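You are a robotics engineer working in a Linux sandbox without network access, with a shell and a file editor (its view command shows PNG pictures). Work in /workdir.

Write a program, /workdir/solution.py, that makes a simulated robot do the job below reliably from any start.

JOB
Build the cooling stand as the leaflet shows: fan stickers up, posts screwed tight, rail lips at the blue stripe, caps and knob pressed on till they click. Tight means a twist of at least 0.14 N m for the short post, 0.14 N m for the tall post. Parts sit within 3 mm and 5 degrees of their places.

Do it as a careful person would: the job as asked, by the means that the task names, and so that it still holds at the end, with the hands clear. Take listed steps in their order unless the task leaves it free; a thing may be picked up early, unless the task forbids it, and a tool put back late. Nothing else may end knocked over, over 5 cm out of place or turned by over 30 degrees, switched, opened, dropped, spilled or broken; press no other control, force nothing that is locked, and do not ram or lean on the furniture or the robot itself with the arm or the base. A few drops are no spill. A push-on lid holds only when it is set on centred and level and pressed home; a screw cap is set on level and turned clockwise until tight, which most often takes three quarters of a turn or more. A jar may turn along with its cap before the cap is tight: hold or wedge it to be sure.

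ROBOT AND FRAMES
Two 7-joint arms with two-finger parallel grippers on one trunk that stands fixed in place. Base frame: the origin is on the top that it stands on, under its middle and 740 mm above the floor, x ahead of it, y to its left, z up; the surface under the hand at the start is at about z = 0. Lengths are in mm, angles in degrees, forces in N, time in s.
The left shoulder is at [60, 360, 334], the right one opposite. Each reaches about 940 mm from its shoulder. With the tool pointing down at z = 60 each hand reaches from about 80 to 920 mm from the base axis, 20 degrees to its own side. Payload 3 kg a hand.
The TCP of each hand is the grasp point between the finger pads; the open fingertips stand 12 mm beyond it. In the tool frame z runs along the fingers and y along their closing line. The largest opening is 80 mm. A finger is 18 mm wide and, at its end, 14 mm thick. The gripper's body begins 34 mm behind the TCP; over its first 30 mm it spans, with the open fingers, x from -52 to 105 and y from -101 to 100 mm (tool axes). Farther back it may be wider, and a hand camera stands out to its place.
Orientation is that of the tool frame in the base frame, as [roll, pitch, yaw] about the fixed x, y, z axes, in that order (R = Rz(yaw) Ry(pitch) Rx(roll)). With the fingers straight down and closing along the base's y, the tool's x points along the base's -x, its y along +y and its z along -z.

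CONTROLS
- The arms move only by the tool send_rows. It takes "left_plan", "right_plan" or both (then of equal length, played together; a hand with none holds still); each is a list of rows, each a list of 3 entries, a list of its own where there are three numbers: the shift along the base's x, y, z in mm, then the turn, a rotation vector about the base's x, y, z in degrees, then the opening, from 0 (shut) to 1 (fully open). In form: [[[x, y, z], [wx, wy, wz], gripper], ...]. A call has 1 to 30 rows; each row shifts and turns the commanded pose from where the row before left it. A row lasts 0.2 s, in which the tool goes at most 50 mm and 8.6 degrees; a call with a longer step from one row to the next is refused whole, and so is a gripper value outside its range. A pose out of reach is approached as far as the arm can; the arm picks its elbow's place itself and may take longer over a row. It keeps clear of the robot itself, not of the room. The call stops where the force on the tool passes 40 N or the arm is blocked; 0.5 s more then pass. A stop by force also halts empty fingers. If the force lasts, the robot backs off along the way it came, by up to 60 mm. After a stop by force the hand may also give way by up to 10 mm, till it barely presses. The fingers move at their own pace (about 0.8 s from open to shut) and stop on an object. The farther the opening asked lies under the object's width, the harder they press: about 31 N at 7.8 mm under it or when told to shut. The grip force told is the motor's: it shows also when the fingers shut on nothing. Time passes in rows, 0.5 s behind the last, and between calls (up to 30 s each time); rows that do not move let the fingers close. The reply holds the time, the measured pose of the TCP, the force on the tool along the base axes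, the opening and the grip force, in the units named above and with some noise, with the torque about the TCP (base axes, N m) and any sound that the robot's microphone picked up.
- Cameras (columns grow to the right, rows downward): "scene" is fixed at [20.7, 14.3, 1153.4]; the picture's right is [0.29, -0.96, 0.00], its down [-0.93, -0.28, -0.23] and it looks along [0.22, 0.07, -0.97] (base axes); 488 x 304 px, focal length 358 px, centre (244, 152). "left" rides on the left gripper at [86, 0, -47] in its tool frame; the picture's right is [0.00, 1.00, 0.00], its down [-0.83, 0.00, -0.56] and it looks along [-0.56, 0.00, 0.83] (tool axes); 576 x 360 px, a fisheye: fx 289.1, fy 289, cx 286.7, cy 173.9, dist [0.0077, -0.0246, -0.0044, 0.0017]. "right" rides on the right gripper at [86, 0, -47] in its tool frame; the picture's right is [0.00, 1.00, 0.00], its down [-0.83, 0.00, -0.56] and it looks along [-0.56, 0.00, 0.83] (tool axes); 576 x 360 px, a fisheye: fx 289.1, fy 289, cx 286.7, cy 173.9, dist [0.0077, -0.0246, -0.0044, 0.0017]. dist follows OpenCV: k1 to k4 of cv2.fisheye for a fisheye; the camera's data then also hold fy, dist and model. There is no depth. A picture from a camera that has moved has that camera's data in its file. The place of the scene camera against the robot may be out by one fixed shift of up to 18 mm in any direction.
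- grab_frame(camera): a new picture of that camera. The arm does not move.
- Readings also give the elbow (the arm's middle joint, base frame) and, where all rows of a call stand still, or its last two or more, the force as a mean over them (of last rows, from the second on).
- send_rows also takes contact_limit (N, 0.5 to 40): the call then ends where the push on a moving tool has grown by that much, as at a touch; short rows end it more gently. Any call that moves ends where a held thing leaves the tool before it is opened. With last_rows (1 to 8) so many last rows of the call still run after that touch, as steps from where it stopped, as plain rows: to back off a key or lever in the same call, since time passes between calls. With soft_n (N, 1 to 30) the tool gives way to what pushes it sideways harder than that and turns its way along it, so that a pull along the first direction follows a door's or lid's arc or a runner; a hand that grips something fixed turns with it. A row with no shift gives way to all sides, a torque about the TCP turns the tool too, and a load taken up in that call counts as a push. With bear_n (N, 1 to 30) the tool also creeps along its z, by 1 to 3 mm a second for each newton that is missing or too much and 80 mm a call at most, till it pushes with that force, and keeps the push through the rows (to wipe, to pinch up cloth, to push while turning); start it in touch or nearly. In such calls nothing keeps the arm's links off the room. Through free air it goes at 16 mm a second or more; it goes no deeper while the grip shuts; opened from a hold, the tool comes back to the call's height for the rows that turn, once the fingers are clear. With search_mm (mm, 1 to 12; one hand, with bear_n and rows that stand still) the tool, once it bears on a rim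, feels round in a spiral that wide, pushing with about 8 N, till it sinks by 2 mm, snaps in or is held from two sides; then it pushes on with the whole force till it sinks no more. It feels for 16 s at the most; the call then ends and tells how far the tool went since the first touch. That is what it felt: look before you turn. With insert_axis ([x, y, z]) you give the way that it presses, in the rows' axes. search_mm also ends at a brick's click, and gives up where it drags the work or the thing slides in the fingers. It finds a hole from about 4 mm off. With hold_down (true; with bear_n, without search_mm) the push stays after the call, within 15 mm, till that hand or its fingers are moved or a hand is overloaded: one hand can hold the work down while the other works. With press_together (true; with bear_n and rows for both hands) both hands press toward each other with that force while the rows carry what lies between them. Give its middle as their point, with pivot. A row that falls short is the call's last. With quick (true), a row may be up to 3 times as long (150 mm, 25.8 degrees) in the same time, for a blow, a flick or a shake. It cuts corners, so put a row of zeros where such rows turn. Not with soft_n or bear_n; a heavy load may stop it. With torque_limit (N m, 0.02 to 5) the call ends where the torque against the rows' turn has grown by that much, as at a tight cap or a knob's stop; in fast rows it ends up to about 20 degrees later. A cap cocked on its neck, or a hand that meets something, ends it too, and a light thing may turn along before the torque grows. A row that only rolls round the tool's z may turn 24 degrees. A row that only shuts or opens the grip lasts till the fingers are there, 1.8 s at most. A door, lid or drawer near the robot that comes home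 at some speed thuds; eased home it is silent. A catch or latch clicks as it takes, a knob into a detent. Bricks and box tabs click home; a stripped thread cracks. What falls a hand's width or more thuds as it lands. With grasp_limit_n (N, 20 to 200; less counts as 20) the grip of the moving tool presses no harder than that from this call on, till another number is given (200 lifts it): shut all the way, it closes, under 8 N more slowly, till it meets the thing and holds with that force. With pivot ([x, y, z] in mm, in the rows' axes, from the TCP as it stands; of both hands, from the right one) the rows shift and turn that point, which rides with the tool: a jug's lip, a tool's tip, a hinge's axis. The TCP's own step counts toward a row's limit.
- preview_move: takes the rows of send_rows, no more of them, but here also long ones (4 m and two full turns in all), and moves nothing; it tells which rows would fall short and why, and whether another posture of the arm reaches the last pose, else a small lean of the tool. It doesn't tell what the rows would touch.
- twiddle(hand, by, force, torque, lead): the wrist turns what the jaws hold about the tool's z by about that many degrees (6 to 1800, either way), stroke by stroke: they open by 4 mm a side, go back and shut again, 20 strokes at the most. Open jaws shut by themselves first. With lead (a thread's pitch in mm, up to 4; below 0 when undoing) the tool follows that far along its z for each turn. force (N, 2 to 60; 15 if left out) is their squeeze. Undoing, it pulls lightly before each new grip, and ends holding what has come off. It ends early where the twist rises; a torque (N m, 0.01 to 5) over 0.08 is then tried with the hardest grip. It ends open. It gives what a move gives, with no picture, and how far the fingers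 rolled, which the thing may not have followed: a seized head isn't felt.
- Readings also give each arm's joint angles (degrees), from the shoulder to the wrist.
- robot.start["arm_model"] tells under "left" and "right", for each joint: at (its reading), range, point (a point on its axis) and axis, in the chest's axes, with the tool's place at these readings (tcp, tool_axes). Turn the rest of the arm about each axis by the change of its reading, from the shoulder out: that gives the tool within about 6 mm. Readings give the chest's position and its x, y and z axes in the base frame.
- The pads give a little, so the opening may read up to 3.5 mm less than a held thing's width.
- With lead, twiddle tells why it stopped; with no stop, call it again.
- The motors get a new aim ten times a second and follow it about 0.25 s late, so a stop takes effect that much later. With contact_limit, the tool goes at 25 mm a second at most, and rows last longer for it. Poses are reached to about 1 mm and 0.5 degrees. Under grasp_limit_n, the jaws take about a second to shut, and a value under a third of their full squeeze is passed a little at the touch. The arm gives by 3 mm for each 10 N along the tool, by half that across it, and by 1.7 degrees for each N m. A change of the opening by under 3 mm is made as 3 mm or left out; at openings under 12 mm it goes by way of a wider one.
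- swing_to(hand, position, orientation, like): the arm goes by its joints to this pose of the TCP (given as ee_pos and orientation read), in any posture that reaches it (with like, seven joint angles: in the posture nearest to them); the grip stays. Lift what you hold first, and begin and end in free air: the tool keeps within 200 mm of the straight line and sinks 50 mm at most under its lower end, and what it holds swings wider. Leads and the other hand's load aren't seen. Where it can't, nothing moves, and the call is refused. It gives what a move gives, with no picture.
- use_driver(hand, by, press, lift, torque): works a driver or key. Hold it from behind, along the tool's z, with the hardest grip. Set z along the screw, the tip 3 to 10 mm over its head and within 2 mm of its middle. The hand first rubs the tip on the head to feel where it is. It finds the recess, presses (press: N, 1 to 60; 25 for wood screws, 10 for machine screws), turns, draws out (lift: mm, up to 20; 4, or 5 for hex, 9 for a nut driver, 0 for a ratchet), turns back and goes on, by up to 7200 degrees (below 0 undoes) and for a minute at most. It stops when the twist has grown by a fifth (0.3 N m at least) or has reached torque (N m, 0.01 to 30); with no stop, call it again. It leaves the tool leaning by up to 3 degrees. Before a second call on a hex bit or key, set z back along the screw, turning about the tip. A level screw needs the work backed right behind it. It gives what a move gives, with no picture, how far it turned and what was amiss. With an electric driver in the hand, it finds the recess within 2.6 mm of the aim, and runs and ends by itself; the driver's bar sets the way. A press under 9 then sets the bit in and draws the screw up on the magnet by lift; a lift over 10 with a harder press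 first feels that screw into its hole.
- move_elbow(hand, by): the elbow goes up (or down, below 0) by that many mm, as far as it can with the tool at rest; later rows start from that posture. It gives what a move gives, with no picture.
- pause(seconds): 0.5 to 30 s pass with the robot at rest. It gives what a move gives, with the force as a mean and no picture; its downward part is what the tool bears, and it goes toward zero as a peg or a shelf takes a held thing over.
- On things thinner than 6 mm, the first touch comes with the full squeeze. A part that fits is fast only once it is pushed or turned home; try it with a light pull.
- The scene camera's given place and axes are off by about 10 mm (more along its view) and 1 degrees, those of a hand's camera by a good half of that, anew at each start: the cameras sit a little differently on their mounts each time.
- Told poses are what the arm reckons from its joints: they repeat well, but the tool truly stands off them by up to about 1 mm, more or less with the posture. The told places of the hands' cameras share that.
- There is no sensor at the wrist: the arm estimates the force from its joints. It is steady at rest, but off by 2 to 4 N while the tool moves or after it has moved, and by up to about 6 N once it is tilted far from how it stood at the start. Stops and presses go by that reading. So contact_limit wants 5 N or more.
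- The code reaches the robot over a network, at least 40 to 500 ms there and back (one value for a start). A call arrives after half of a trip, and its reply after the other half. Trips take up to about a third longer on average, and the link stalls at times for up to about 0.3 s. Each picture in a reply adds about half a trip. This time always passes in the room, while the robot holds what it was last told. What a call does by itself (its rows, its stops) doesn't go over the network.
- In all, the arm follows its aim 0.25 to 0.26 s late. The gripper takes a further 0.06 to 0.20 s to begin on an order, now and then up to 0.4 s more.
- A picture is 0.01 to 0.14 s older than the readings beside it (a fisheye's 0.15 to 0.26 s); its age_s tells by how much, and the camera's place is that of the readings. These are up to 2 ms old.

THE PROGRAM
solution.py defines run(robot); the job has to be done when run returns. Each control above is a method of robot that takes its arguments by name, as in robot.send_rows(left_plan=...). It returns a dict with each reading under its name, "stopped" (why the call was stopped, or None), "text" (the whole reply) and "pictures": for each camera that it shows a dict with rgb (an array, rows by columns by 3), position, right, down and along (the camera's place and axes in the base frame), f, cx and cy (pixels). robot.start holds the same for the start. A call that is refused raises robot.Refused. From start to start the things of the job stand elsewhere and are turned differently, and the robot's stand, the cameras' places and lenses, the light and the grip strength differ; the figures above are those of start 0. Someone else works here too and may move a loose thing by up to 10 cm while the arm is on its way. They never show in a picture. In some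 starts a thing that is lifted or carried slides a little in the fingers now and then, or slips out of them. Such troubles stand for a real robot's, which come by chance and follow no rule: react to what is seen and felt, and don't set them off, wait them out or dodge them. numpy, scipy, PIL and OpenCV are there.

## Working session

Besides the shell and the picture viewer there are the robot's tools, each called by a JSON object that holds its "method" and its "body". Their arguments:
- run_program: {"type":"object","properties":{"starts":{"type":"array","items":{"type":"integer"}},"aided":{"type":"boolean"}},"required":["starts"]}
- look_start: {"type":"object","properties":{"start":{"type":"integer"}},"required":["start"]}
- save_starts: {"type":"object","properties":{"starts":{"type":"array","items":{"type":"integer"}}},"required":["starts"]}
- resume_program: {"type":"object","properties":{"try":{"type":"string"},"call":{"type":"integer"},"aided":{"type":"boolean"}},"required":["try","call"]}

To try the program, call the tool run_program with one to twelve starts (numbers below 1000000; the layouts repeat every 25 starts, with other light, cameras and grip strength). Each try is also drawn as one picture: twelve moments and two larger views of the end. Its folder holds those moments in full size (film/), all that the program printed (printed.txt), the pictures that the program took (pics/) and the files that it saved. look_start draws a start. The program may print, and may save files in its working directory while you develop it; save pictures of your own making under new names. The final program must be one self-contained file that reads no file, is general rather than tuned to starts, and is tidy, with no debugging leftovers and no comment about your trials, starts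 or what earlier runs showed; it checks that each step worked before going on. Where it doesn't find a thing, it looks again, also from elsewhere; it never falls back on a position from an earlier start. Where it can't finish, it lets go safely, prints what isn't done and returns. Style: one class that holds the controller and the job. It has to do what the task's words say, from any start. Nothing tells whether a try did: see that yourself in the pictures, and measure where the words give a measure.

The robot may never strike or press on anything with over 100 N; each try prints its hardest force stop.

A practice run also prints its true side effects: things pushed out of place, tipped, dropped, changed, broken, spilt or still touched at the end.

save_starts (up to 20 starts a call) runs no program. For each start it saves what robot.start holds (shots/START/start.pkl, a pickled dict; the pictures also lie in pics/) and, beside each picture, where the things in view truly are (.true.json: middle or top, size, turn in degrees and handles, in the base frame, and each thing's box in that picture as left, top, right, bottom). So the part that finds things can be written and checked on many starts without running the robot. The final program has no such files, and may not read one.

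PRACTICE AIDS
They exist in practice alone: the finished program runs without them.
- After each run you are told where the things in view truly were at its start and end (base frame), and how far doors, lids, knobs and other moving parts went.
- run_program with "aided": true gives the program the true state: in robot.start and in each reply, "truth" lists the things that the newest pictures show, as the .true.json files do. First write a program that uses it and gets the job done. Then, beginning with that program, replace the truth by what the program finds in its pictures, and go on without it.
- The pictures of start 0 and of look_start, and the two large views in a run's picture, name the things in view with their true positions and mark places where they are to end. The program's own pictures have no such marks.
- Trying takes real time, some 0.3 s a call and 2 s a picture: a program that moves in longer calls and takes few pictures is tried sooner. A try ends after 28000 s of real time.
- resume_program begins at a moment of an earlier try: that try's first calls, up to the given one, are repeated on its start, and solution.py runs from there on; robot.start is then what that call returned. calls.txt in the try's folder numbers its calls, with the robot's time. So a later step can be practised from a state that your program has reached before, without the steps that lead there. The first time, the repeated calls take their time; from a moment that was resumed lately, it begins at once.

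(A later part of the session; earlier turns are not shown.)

View /workdir/runs/041_start605/film.png

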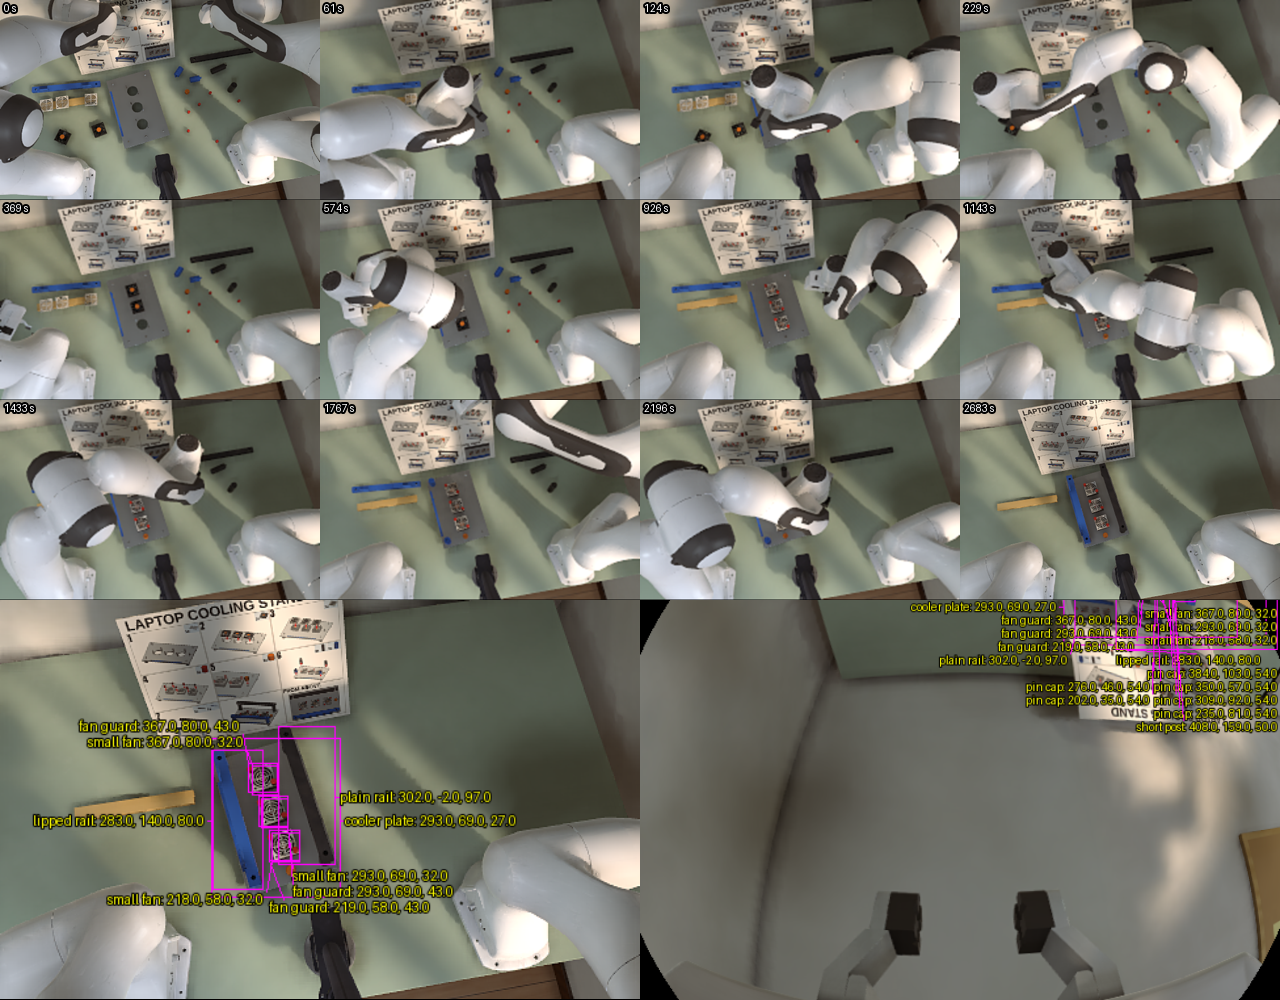

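View /workdir/runs/041_start621/film.png

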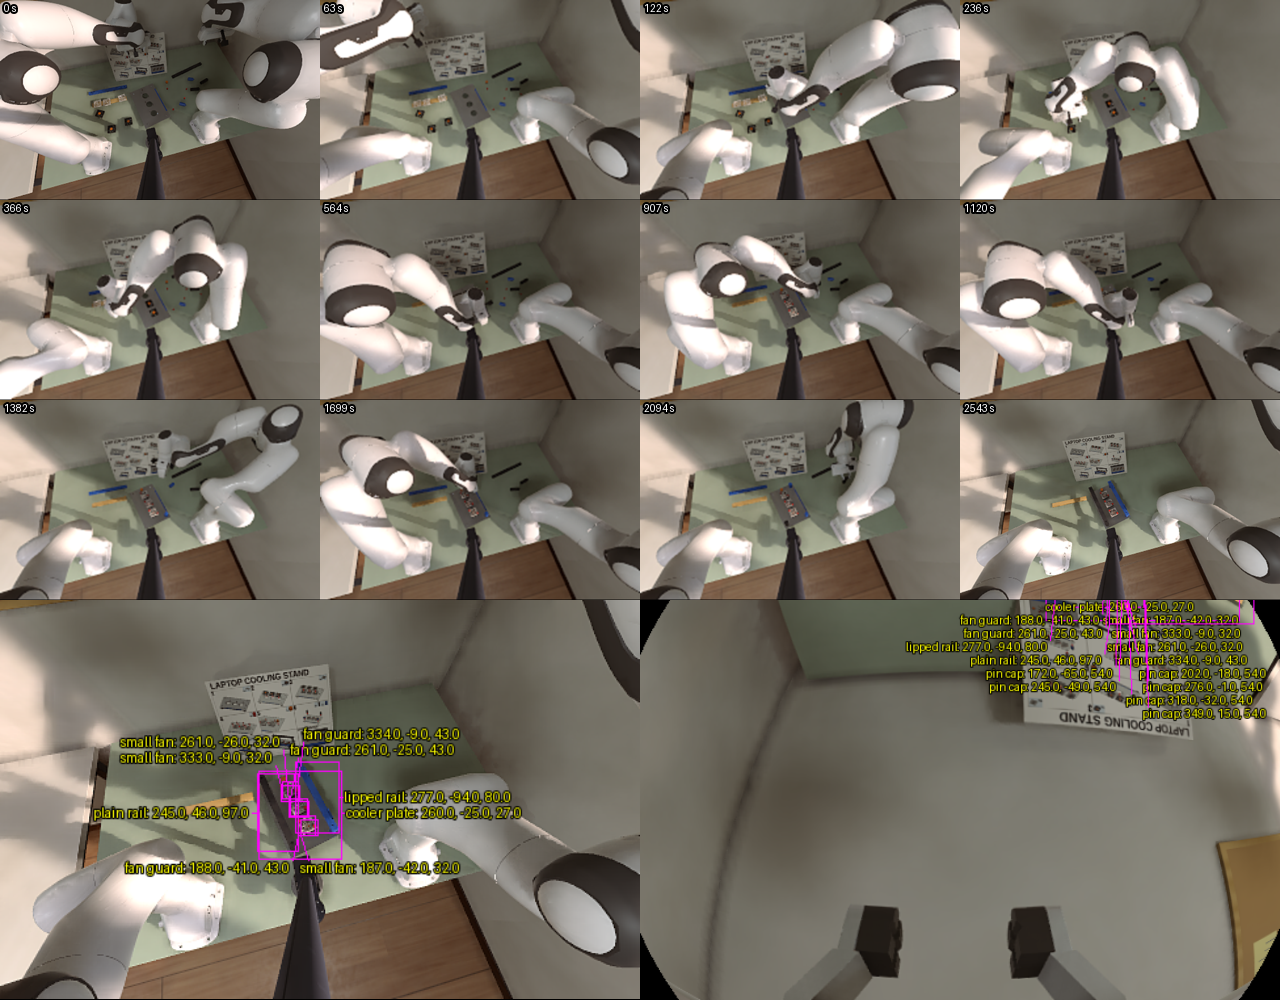

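```bash
cd /workdir && sed -n 1060,1200p solution.py; echo ...; sed -n 1790,1990p solution.py
```

```text
    def joints(self, hand):
        return np.array(self.now[hand + '_joint angles'])

    def opening(self, hand):
        return self.now[hand + '_gripper_width']

    def weight(self, hand):
        return -self.now[hand + '_contact_force'][2]

    def note(self, reply):
        """Takes in the robot's reply to a move. Tells whether the move ran to its end."""
        self.now = reply
        self.clicked |= 'snap' in reply['text'].partition('heard')[2].partition('\n')[0]
        for hand, part in self.held.items():
            if part and (self.opening(hand) < part.width - 6 or 'left the tool' in reply['text']):
                self.held[hand], part.pose = None, self.pose(hand) @ part.grasp
                self.lose(part, f'slipped out of the {hand} hand', [FAR])
        return not reply['stopped'] and 'out of reach' not in reply['text']

    def lose(self, part, why, reaches=(NEAR, FAR)):
        """Gives up the present step, since the part has to be looked for."""
        self.forget(part, reaches)
        raise RuntimeError(f'the {part.kind} {why}')

    def forget(self, part, reaches=(NEAR, FAR)):
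        """Notes that a part has to be looked for, within each of the reaches in turn."""
        self.parts = [other for other in self.parts if other is not part]
        self.lost.append(Record(kind=part.kind, spot=middle(part.model, part.pose), reaches=reaches))
        for seat in self.seats:
            if seat.part is part:
                seat.part, seat.done = None, False

    def plan(self, hand, rows):
        return {hand + '_plan': [[shift.tolist(), spin.tolist(), self.jaws[hand]] for shift, spin in rows]}

    def send(self, hand, rows, **options):
        """Plays rows of (shift, spin). Tells whether nothing stopped them."""
        return all(self.note(self.robot.send_rows(**self.plan(hand, rows[i:i + 30]), **options))
                   for i in range(0, len(rows), 30))

    def rows_to(self, hand, goal, step):
        shift, spin = difference(self.pose(hand), goal)
        count = int(max(1, np.ceil(norm(shift) / step), np.ceil(norm(spin) / 8)))
        return [(shift / count, spin / count)] * count

    def glide(self, hand, goal, tries=1):
        """Goes straight to a pose through free air, and corrects while the measured pose is off."""
        for _ in range(tries):
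            if not self.send(hand, self.rows_to(hand, goal, 20) + STILL):
                raise RuntimeError(f'the {hand} hand was held up')
            if norm((goal - self.pose(hand))[:2, 3]) < 0.45:
                return

    def lower(self, hand, goal, step):
        """Feels its way down to a pose. Gives the height by which the hand stays above it."""
        for _ in range(3):
            before = self.pose(hand)[2, 3]
            if self.send(hand, self.rows_to(hand, goal, step) + STILL, contact_limit=10):
                break
            if before - self.pose(hand)[2, 3] < 1.5:
                break
        return self.pose(hand)[2, 3] - goal[2, 3]

    def rise(self, hand):
        """Draws the hand back up into free air."""
        pose, way = self.pose(hand), raised if self.held[hand] else backed
        height, self.free_air[hand] = self.free_air[hand] - pose[2, 3], 0
        if height > 5:
            self.send(hand, self.rows_to(hand, way(pose, height), 15) + STILL)

    def allows(self, hand, rows):
        """Whether the robot can play the rows in full."""
        return 'fall short' not in self.robot.preview_move(**self.plan(hand, rows))['text']

    def grip(self, hand, width):
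        self.jaws[hand] = float(np.clip(width / 80, 0, 1))
        self.send(hand, STILL)

    # ------------------------------------------------------------------------------------------ keeping clear

    def room(self):
        """The walls and the leaflet. Until the leaflet is found, the whole back of the table counts as taken."""
        walls = [box(3000, 200, 0, 2000, 0, self.edges[0] - 100), box(200, 3000, 0, 2000, TABLE_BACK + 95)]
        if self.leaflet is not None:
            return walls + placed(LEAFLET_BULK, self.leaflet)
        return walls + [solid for y in (-400, 0, 400) for solid in placed(LEAFLET_BULK, frame((470, y, 0), -90))]

    def fixtures(self):
        return self.room() + CAMERA_STAND + ARM_BASE['left'] + ARM_BASE['right']

    def things(self, without=()):
        """The plate and the parts that are not in a hand."""
        solids = [solid for part in self.parts if not any(part is other for other in (*without, *self.held.values()))
                  for solid in placed(part.model.solids, part.pose)]
        if self.plate is not None:
            solids += placed(MODELS['plate'].solids + PLATE_PARTS, self.plate)
        return solids + self.clutter

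    def arm_gap(self, hand, links, other_joints):
        """How far the arm's links stay from the room, from the robot and from the things on the table."""
        points = arm_points(links)
        far = ARM_LINKS >= 3
        heights = points[..., 2] - ARM_RADII
        gaps = [(distance(self.room() + CAMERA_STAND + ARM_BASE[OTHER[hand]], points) - ARM_RADII).min(-1),
                (distance(ARM_BASE[hand], points[:, far]) - ARM_RADII[far]).min(-1), heights.min(-1) - 30,
                (distance([BASE_COLUMNS[hand == 'left']], points) - ARM_RADII).min(-1) - 22,
                sphere_gap(points, ARM_RADII, *arm_spheres(OTHER[hand], other_joints)) - 10]
        if heights.min() < 140:
            gaps.append((distance(self.things(), points[:, far]) - ARM_RADII[far]).min(-1))
        return np.minimum.reduce(gaps)

    def self_gap(self, links, shape):
        """How far the wrist, the hand and its load stay from the shoulder and the upper arm."""
        points = arm_points(links)
        outer = np.concatenate([points[:, -5:], on_link(links[-1], shape)], axis=1)
        inner = ARM_LINKS <= 1
        gaps = norm(outer[:, :, None] - points[:, None, inner], axis=-1) - ARM_RADII[inner]
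        return (gaps.min(2) - np.r_[ARM_RADII[-5:] + (22, 22, 0, 0, 0), shape[:, 3]]).min(1) - 8

    def fixed_gap(self, points, radii, without=()):
        """How far spheres stay from the things, the room and the robot's bases, which bulge out over their feet."""
        bulge = np.where(radii > 4, radii + 28, 22 * ramp(points[..., 2], 15, 60))
        return np.minimum.reduce([distance(self.things(without), points) - radii,
                                  distance(BASE_COLUMNS, points) - bulge,
                                  distance(self.fixtures(), points) - radii - 4]).min(-1)

    def hand_gap(self, hand, points, radii, other_joints, without=()):
        """How far spheres on the hand stay from everything but the table."""
        return np.minimum(self.fixed_gap(points, radii, without),
                          sphere_gap(points, radii, *arm_spheres(OTHER[hand], other_joints)) - 10)

    def strain(self, hand, joints):
        """What speaks against each posture: joints near their ends, an elbow swung out, a singular arm, little room."""
        links = arm_frames(hand, joints)
        gap = np.minimum(self.arm_gap(hand, links, parked(OTHER[hand], links[-1][0][0])),
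                         self.self_gap(links, HAND_BODY[-7:]))
        spare = np.minimum(joints - self.limits[:, 0], self.limits[:, 1] - joints)
        jacobian = np.stack([np.c_[np.cross(axes[..., 2], links[-1][0] - origin) / 300, axes[..., 2]]
                             for origin, axes in links[:7]], axis=1)
        weakest = np.linalg.svd(jacobian, compute_uv=False)[:, -1]
...
            part = next(part for part in self.parts if part.kind == seat.kind and not part.seated)
            self.lose(part, 'cannot be taken')
        return move

    def onward(self, hand, seat):
        """Another move for the part in a hand, when the last one has failed, or None."""
        self.stances, part = {}, self.held[hand]
        part.failures += 1
        take = Record(**{**vars(part.move), 'cost': 0, 'start': self.joints(hand)})
        move = seat and take.action == self.seat_part and part.failures < SEAT_TRIES and self.to_seat([take], seat)
        for after in take.tilts[::-1] if part.failures < 2 * SEAT_TRIES else ():
            take.tilts = take.tilts[0], after
            move = move or self.to_table(part, [take], self.pose(hand)[:3, 3])
        return move or None

    # ------------------------------------------------------------------------------------------ handling parts

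    def come_over(self, hand, tool, lift=HOVER, later=()):
        """Travels to the posture from which the hand comes straight down to a pose."""
        track = self.reach(hand, [backed(tool, lift), tool])[1]
        try:
            if track is None:
                raise RuntimeError(f'the {hand} hand does not reach its place')
            self.travel(hand, track, later)
            if not self.allows(hand, self.rows_to(hand, tool, 10)):
                raise RuntimeError(f'the {hand} hand cannot come down')
        except RuntimeError:
            self.shunned.append((hand, tool))
            raise
        self.free_air[hand], self.tare[hand] = self.pose(hand)[2, 3], self.weight(hand)

    def lift(self, hand):
        """Lifts the held part. If the plate comes along, the part is fast in a seat, and is set back."""
        part, tool, height = self.held[hand], self.pose(hand), self.free_air[hand]
        self.rise(hand)
        for seat in self.seats if height > tool[2, 3] + 20 and self.weight(hand) > self.tare[hand] + 5.5 else ():
            if seat.kind == part.kind and norm((self.plate @ seat.pose - tool @ part.grasp)[:2, 3]) < 10:
                self.free_air[hand] = height
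                self.lower(hand, tool, 2)
                self.occupy(seat, part, seat.pose)
                raise RuntimeError(f'the {part.kind} is fast on the plate')

    def reach_round(self, hand, tool):
        """Comes down to a pose with the fingers round a part. Tells whether nothing was in the way."""
        self.glide(hand, backed(tool, self.pose(hand)[2, 3] - tool[2, 3]))
        return self.lower(hand, backed(tool, 3), 4) < 2 and self.lower(hand, tool, 1.5) < 2

    def shut_on(self, hand, part, grip, slack=0.0):
        """Shuts the fingers on a part. With slack, it may turn between them till it is narrower by that much."""
        self.grip(hand, 0)
        if not -3 - slack < self.opening(hand) + 1 - span(part.model, grip) < 3:
            self.lose(part, 'is not between the fingers')

    def find_again(self, part, view):
        """Corrects a loose part's pose from a close picture, unless it does not lie as was thought."""
        model, others = part.model, self.things([part])
        fit, reverse = (fit_pose([view], model, pose, planar(model, pose, 3), blockers=others)
                        for pose in (part.pose, end_for_end(model, part.pose)))
        if fit.count > 12:
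            if fit.score < 0.25 and fit.share < 0.45:
                self.lose(part, 'is no longer where it was', [FAR])
            if len(model.solids) > 1 and reverse.share > fit.share + 0.07:
                self.lose(part, 'seems to lie the other way round')
            if 'rail' in part.kind and upright(fit.pose) and not ends_match(view, model, fit.pose, others):
                self.lose(part, 'does not end where it did', [FAR])
            part.pose = fit.pose

    def close_in(self, move, opening):
        """Comes over a loose part, looks where it lies, and comes down to it with the fingers at some opening."""
        hand, part, grip = move.hand, move.part, move.grip
        self.grip(hand, opening or 80)
        self.come_over(hand, part.pose @ grip, later=move.track)
        self.shunned.append((hand, part.pose @ grip))
        self.find_again(part, self.look(hand))
        if not opening:
            self.grip(hand, 0)
        if not self.reach_round(hand, part.pose @ grip):
            self.lose(part, 'could not be reached round')
        self.shunned.pop()

    def shove(self, move):
        """Pushes a part with the shut fingertips."""
        hand, part = move.hand, move.part
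        self.close_in(move, 0)
        tool = self.pose(hand)
        for shift in (1.4 * move.push.lead, move.push.shift):
            self.lower(hand, nudged(tool, shift), 3)
        part.pose = nudged(part.pose, (self.pose(hand) - tool)[:3, 3] - move.push.lead)
        self.forget(part)
        self.glide(hand, nudged(self.pose(hand), -move.push.shift / 12))
        self.rise(hand)

    def roll(self, move):
        """Takes a rail by its top and rolls it on its edge. Loosened, the fingers then nudge it over."""
        hand, rail = move.hand, move.part
        self.close_in(move, span(rail.model, move.grip) + 2 * FINGER_ROOM)
        self.shut_on(hand, rail, move.grip)
        edge = tipping_edge(rail.pose)
        rail.pose = altered(rail.pose, (0, 0, 0, 0, 0, 90), edge)
        self.forget(rail)
        self.send(hand, self.rows_round(hand, edge, ROLL), contact_limit=15)
        self.grip(hand, self.opening(hand) + 7)
        self.lower(hand, nudged(self.pose(hand), 9 * edge[:3, 0]), 2)
        self.rise(hand)

    def pick_up(self, move):
        hand, part, grip = move.hand, move.part, move.grip
        width = span(part.model, grip)
        self.close_in(move, width + 2 * FINGER_ROOM)
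        self.shut_on(hand, part, grip, width - part.model.size[part.model.size < width + 1].max())
        part.grasp, part.width = inv(self.pose(hand)) @ part.pose, self.opening(hand)
        part.grasp[1, 3] = inv(grip)[1, 3]
        self.held[hand], part.move, part.failures = part, move, 0
        self.lift(hand)

    def find_in_hand(self, hand, view):
        """Measures how the held part sits in the fingers, for it may have slid. Tells whether it was seen there."""
        part, fits = self.held[hand], []
        for slide in (0, 5, 10):
            pose = raised(view.tool @ part.grasp, -slide)
            pivot = nudged(view.tool, middle(part.model, pose) - view.tool[:3, 3])
            fits.append(fit_pose([view], part.model, pose, (2.5, 0.5, 2.5, 0.4, 3, 0.4), pivot))
            if fits[0].share > 0.75:
                break
        fit = max(fits, key=lambda fit: fit.share)
        if fit.share > 0.5:
            part.grasp = inv(view.tool) @ fit.pose
        return fit.share > 0.5

    def find_seat(self, seat, view, load=()):
        """Finds the plate afresh in a close picture, and gives its pose as it appears round the seat."""
        pivot = frame(carry(self.plate, (*seat.pose[:2, 3], PLATE_TOP)))
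        others = [solid for part in self.parts if part.seated for solid in placed(part.model.solids, part.pose)]
        fit = fit_pose([view], MODELS['plate'], self.plate, (2, 2, 0.7, 0.05, 0.05, 0.6), pivot, others + list(load))
        if fit.share < 0.45:
            self.surveyed = False
            raise RuntimeError('the plate is no longer where it was')
        self.place_plate(frame((*fit.pose[:2, 3], 0), heading(fit.pose[:, 0])))
        return fit.pose

    def let_go(self, hand):
        """Opens the fingers a little and draws the hand up."""
        self.held[hand] = None
        if not self.jaws[hand]:
            self.grip(hand, self.opening(hand) + 1 + 2 * FINGER_ROOM)
        self.rise(hand)

    def set_down(self, move):
        """Sets the held part down on the table. How it came to rest has to be seen afterwards."""
        hand, part = move.hand, move.part
        self.come_over(hand, release_pose(move.rest, move.grip) @ move.grip)
        seen = self.find_in_hand(hand, self.look(hand))
        tool = release_pose(move.rest, inv(part.grasp)) @ inv(part.grasp)
        self.glide(hand, raised(tool, self.pose(hand)[2, 3] - tool[2, 3]))
        above = self.lower(hand, raised(tool, 6), 4 if seen else 2) + 6
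        if (above if above > 8 else self.lower(hand, raised(tool, -0.7), 1.2)) > (5 if seen else 25):
            self.taken_spots.append(move.rest[:2, 3])
            raise RuntimeError(f'something is in the way of setting the {part.kind} down')
        part.pose = settled(part.model, move.rest)
        self.forget(part)
        self.let_go(hand)

    def rake(self, move):
        """Slides a part over the table with the held rail, and puts the rail back."""
        hand, rail, push = move.hand, move.part, move.push
        self.come_over(hand, push.pose @ move.grip)
        self.shunned.append((hand, push.pose @ move.grip))
        if not self.find_in_hand(hand, self.look(hand)):
            raise RuntimeError(f'the {rail.kind} is out of place in the fingers')
        tool = push.pose @ inv(rail.grasp)
        if not self.reach_round(hand, tool):
            raise RuntimeError(f'the {rail.kind} does not get behind the {push.part.kind}')
        self.lower(hand, nudged(tool, push.shift), 4)
        push.part.pose = nudged(push.part.pose, (self.pose(hand) - tool)[:3, 3] - push.lead)
        self.glide(hand, nudged(self.pose(hand), -push.shift / 12))
        self.rise(hand)
        self.set_down(move)
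        self.forget(push.part)

    def thread_on(self, move):
        """Lowers the held part onto its pins, stud or pegs."""
        hand, part, seat = move.hand, move.part, move.seat
        self.come_over(hand, self.plate @ move.end @ move.grip, seat.lift)
        view = self.look(hand)
        if not self.find_in_hand(hand, view):
            raise RuntimeError(f'the {part.kind} is out of place in the fingers')
        plate = self.find_seat(seat, view, placed(part.model.solids, view.tool @ part.grasp))
        home = plate @ move.end @ inv(part.grasp)
        self.glide(hand, raised(home, seat.lift))
        if self.lower(hand, raised(home, seat.depth + 2.5), 4) > 3:
            raise RuntimeError(f'the {part.kind} met something over its place')
        self.glide(hand, raised(home, seat.depth + 2), 3)
        self.clicked = False
        if self.lower(hand, raised(home, -1), 1.3) - 1 > seat.proud:
            free = self.send(hand, STILL * 10, bear_n=28 if seat.pressed else 10, search_mm=4, insert_axis=DOWN)
            caught = self.clicked or (seat.screwed and not free)
            below = raised(self.pose(hand), home[2, 3] - 1 - self.pose(hand)[2, 3])
            if not caught and self.lower(hand, below, 1.3) - 1 > seat.proud:
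                raise RuntimeError(f'the {part.kind} would not go onto its place')
        if 'rail' in part.kind:
            self.check_level(hand, part)
```

```bash
cd /workdir && cat dev/sheet.py; ls runs/041_start621/pics | tr '\n' ' ' | cut -c1-600; echo; awk '{print $4}' runs/041_start605/calls.txt | sort | uniq -c; awk 'NF>4' runs/041_start605/calls.txt | head; grep -n twiddle runs/041_start621/calls.txt | head -40
```

```text
import sys,glob,os,cv2,numpy as np
# sheet.py run a b [cols] : contact sheet of the run's pictures a..b (by order)
run,a,b=sys.argv[1],int(sys.argv[2]),int(sys.argv[3]); cols=int(sys.argv[4]) if len(sys.argv)>4 else 5
fs=sorted(glob.glob(f'/workdir/runs/{run}/pics/*.png'),key=lambda f:int(os.path.basename(f).split('_')[0]))
ims=[]
for i,f in list(enumerate(fs))[a:b or None]:
    im=cv2.imread(f); im=(255*(cv2.resize(im,(1600//cols,1000//cols),interpolation=cv2.INTER_AREA)/255)**.75).astype(np.uint8); cv2.putText(im,f'{i} {os.path.basename(f)[:-4]}',(4,14),0,.45,(0,255,255),1); ims.append(im)
while len(ims)%cols: ims.append(0*ims[0])
cv2.imwrite('/workdir/m.png',np.vstack([np.hstack(ims[i:i+cols]) for i in range(0,len(ims),cols)])); print(len(fs))
000_left.json 000_left.png 000_right.json 000_right.png 000_scene.json 000_scene.png 009_left.json 009_left.png 013_left.json 013_left.png 017_left.json 017_left.png 020_left.json 020_left.png 024_left.json 024_left.png 028_left.json 028_left.png 031_left.json 031_left.png 035_left.json 035_left.png 039_left.json 039_left.png 049_right.json 049_right.png 053_right.json 053_right.png 057_right.json 057_right.png 061_right.json 061_right.png 065_right.json 065_right.png 068_right.json 068_right.png 072_right.json 072_right.png 076_right.json 076_right.png 080_right.json 080_right.png 086_right.j

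    164 grab_frame
     70 preview_move
    836 send_rows
    261 swing_to
```

```bash
cd /workdir && sed -n 1990,2175p solution.py; python dev/sheet.py 041_start621 112 142 6
```

```text
            self.check_level(hand, part)
        self.occupy(seat, part, move.end)

    def check_level(self, hand, rail):
        """A rail that is held off its middle meets only one peg and tips in the fingers. It has to be taken afresh."""
        view = self.look(hand)
        if self.find_in_hand(hand, view) and lean_of(rail.model, view.tool @ rail.grasp) > 2.2:
            rail.failures += SEAT_TRIES
            raise RuntimeError(f'the {rail.kind} does not lie level on the posts')

    def occupy(self, seat, part, end):
        part.pose, part.seated, seat.part, seat.end = self.plate @ end, True, part, end
        seat.done = not seat.pressed and not seat.screwed

    def check_seat(self, hand, seat, proud):
        """Looks whether the part sits in its seat, no higher than given."""
        view, part = self.look(hand), seat.part
        pose = self.find_seat(seat, view) @ inv(self.plate) @ part.pose
        fit = fit_pose([view], part.model, pose, (1, 1, 2, 0.5, 0.5, 0.5), blockers=self.things([part]))
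        if fit.share < (0.55 if 'rail' in part.kind else 0.35) or norm(fit.x[:2]) > 3 or not -3 < fit.x[2] < proud:
            self.lose(part, 'is not in its place')

    def seat_part(self, move):
        """Puts the held part in its seat; presses a cap or the knob home, and starts a post on its thread."""
        hand, part, seat = move.hand, move.part, move.seat
        self.thread_on(move)
        if seat.pressed:
            seat.done = self.press(hand)
        if seat.screwed:
            axis = frame((self.pose(hand) @ part.grasp)[:3, 3])
            self.stroke(hand, axis, self.turning_room(hand, part, axis, -1, 60))
        self.let_go(hand)
        if not (seat.pressed and seat.done):
            self.check_seat(hand, seat, seat.proud + 1)

    def press(self, hand):
        """Presses straight down till a click is heard."""
        for force in (24, 30):
            if not self.clicked:
                self.send(hand, STILL * 8, bear_n=force, insert_axis=DOWN)
        return self.clicked

    def press_home(self, seat):
        """Presses a cap or the knob with the shut fingertips, till it clicks or is felt to be home already."""
        print(f'the {seat.kind} was not heard to click and is pressed again')
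        part, take = seat.part, self.seat_grip(seat.part, seat)
        grip = raised(take.grip, part.model.size[2] + 12 - take.grip[2, 3])
        self.grip(take.hand, 0)
        self.come_over(take.hand, self.plate @ seat.pose @ grip)
        tool = self.find_seat(seat, self.look(take.hand)) @ seat.pose @ grip
        self.clicked = False
        self.lower(take.hand, raised(tool, 14), 4)
        self.lower(take.hand, raised(tool, -2), 1.3)
        seat.done = self.press(take.hand) or abs(self.pose(take.hand)[2, 3] - tool[2, 3]) < 1
        self.rise(take.hand)
        if not seat.done:
            self.shunned.append((take.hand, tool))
            self.check_seat(take.hand, seat, seat.proud)

    def turning_room(self, hand, part, axis, side, most):
        """How far the hand can turn round a post's axis, in one direction."""
        tool, joints, angle = self.pose(hand), self.joints(hand), 0
        shape = np.vstack([HAND_BODY, finger_points(part.model.size[0] + 2 * FINGER_ROOM)])
        while angle < most:
            pose = altered(tool, (0, 0, 0, 0, 0, side * (angle + 15)), axis)
            options = postures(hand, pose, self.limits)
            if not len(options):
                break
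            nearest = options[norm(options - joints, axis=1).argmin()]
            gap = self.hand_gap(hand, carry(pose, shape[:, :3])[None], shape[:, 3], self.joints(OTHER[hand]), [part])
            if norm(nearest - joints) > 45 or gap[0] < 1 or self.strain(hand, nearest[None])[0] > 14:
                break
            joints, angle = nearest, angle + 15
        while angle and not self.allows(hand, self.rows_round(hand, axis, side * angle)):
            angle -= 15
        return angle

    def rows_round(self, hand, axis, angle, goal=None):
        """Rows that turn the hand round an axis, and that end at a goal if one is given."""
        poses = [altered(self.pose(hand), (0, 0, 0, 0, 0, part), axis)
                 for part in np.linspace(0, angle, int(np.ceil(abs(angle) / 7.5)) + 1)]
        poses += [] if goal is None else [goal]
        return [difference(*pair) for pair in zip(poses, poses[1:])] + STILL

    def stroke(self, hand, axis, angle):
        """Turns the post in the fingers clockwise, opens them, and gives the twist that it bore at the end."""
        if not self.send(hand, self.rows_round(hand, axis, -angle), torque_limit=0.25):
            self.send(hand, self.rows_round(hand, axis, -4))
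        loaded, self.held[hand] = self.now[hand + '_torque'][2], None
        self.grip(hand, self.opening(hand) + 1 + 2 * FINGER_ROOM)
        return loaded - self.now[hand + '_torque'][2]

    def screw_tight(self, seat):
        """Turns a post that stands on its stud, stroke by stroke, till several in a row have met the twist asked."""
        part, take = seat.part, self.seat_grip(seat.part, seat)
        hand, grip = take.hand, raised(take.grip, 2)
        self.grip(hand, part.model.size[0] + 2 * FINGER_ROOM)
        self.come_over(hand, self.plate @ seat.pose @ grip, seat.lift)
        axis = self.find_seat(seat, self.look(hand)) @ seat.pose
        if not self.reach_round(hand, axis @ grip):
            self.lose(part, 'could not be reached round')
        ahead = self.turning_room(hand, part, axis, -1, 120)
        behind = self.turning_room(hand, part, axis, 1, 120 - ahead)
        if ahead + behind < 15:
            self.shunned.append((hand, axis @ grip))
            raise RuntimeError(f'there is no room to turn the {part.kind}')
        start, twists, turned = altered(axis, (0, 0, 0, 0, 0, behind)) @ grip, [0.0] * 8, 0
        while not seat.done and turned < 2400 and len(twists) < 150:
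            back = difference(self.pose(hand), start)[1][2]
            self.send(hand, self.rows_round(hand, axis, back, start))
            self.shut_on(hand, part, grip)
            twists.append(self.stroke(hand, axis, ahead + behind))
            turned += back
            clearly_tight = min(twists[-3:]) > TIGHT and np.mean(twists[-3:]) > TIGHT + 0.04
            seat.done = clearly_tight or np.mean(twists[-8:]) > TIGHT
        print(f'the {part.kind} bears a twist of {np.mean(twists[-3:]):.2f} N m after {turned / 360:.1f} turns')
        self.let_go(hand)
        self.check_seat(hand, seat, 2)

    # ------------------------------------------------------------------------------------------ the job

    def holder(self):
        return next((hand for hand in HANDS if self.held[hand]), None)

    def put_down(self, hand):
        """Lowers the held part onto whatever is below it, and lets go."""
        part, pose = self.held[hand], self.pose(hand)
        self.free_air[hand] = pose[2, 3]
        self.lower(hand, raised(pose, headroom(tilt_of(pose)) - pose[2, 3]), 3)
        part.pose = self.pose(hand) @ part.grasp
        self.forget(part)
        self.let_go(hand)

    def advance(self, seat):
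        """Does the one thing that is needed next for a seat."""
        hand = self.holder()
        if hand:
            move = self.onward(hand, seat if self.surveyed else None)
            return move.action(move) if move else self.put_down(hand)
        if self.lost and self.surveyed:
            return self.seek(self.lost.pop(0))
        if not self.surveyed or (self.missing(seat.kind) and not seat.part):
            return self.survey()
        if seat.part:
            return self.screw_tight(seat) if seat.screwed else self.press_home(seat)
        move = self.next_move(seat)
        if move.action not in (self.shove, self.roll):
            self.pick_up(move)
        return move.action(move)

    def back_off(self):
        """After a trouble, lifts what is held and not yet seated, and lets go of anything else."""
        for hand in HANDS:
            if self.held[hand] and not self.held[hand].seated:
                self.lift(hand)
            else:
                self.let_go(hand)

    def attempt(self, action, *arguments):
        """Tells whether an action went without trouble."""
        try:
            action(*arguments)
        except (RuntimeError, ValueError, self.robot.Refused) as trouble:
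            print(trouble)
            return False
        return True

    def build(self):
        """Works through the seats in the leaflet's order, and at the end takes the hands clear."""
        for seat in self.seats:
            self.shunned = []
            for _ in range(STEPS):
                if not seat.done and not self.attempt(self.advance, seat):
                    self.attempt(self.back_off) or self.attempt(self.back_off)
            if not seat.done:
                break
        if self.holder():
            self.attempt(self.put_down, self.holder())
        for hand in HANDS:
            self.attempt(self.follow, hand, parked(hand, np.array([600, 0])))
        left = [seat.kind for seat in self.seats if not seat.done]
        print('Not done: ' + ', '.join(left) if left else 'The stand is built.')


def run(robot):
    StandBuilder(robot).build()
147
```

View /workdir/m.png

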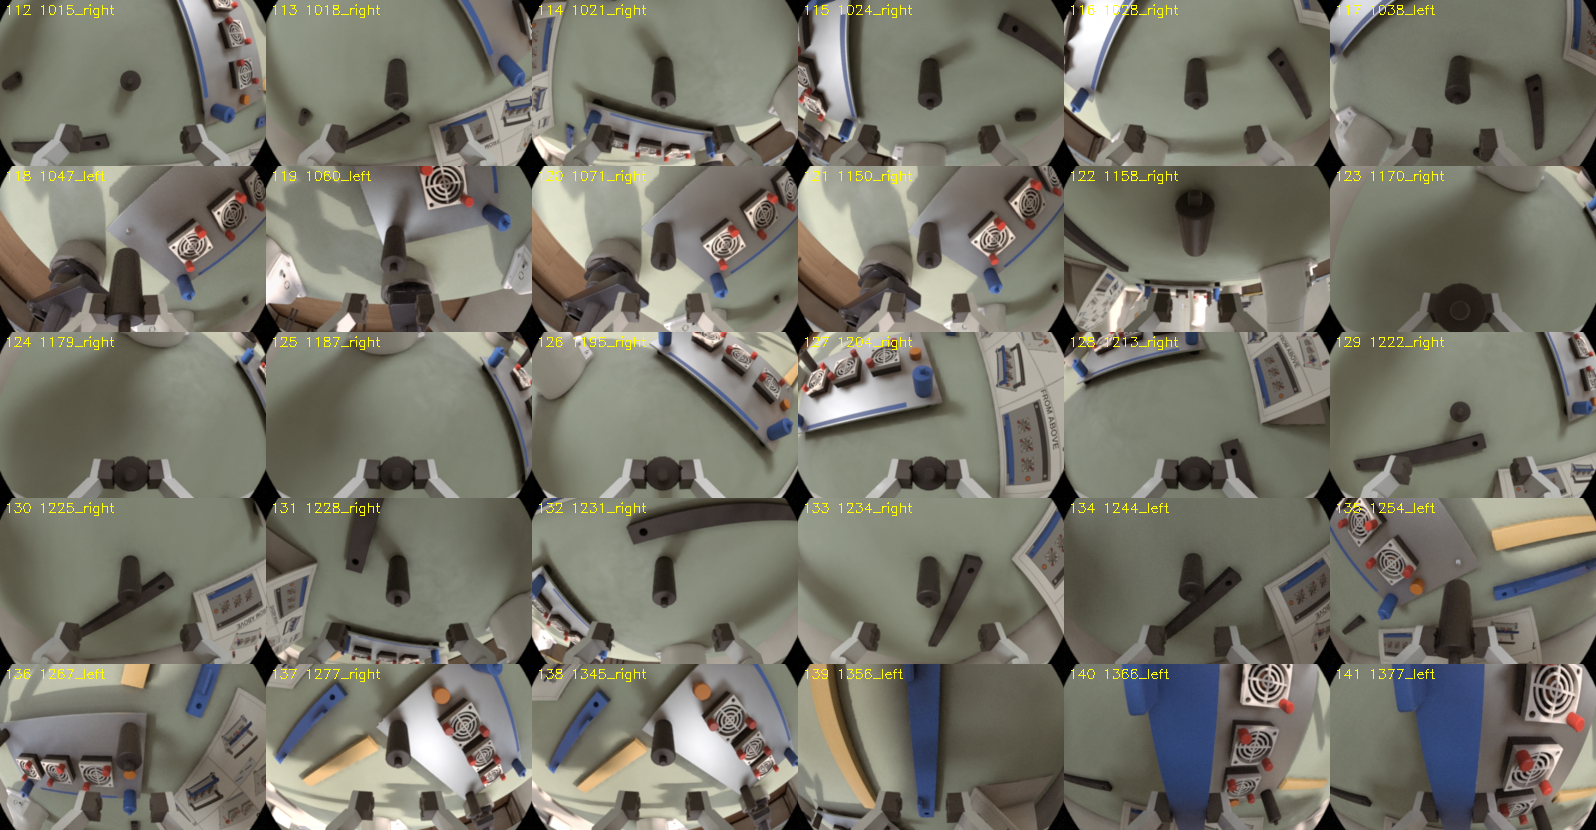

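```bash
cd /workdir && python dev/sheet.py 041_start605 66 114 8 && cp m.png m1.png && python dev/sheet.py 041_start605 114 167 8 && cp m.png m2.png
```

```text
167
167
```

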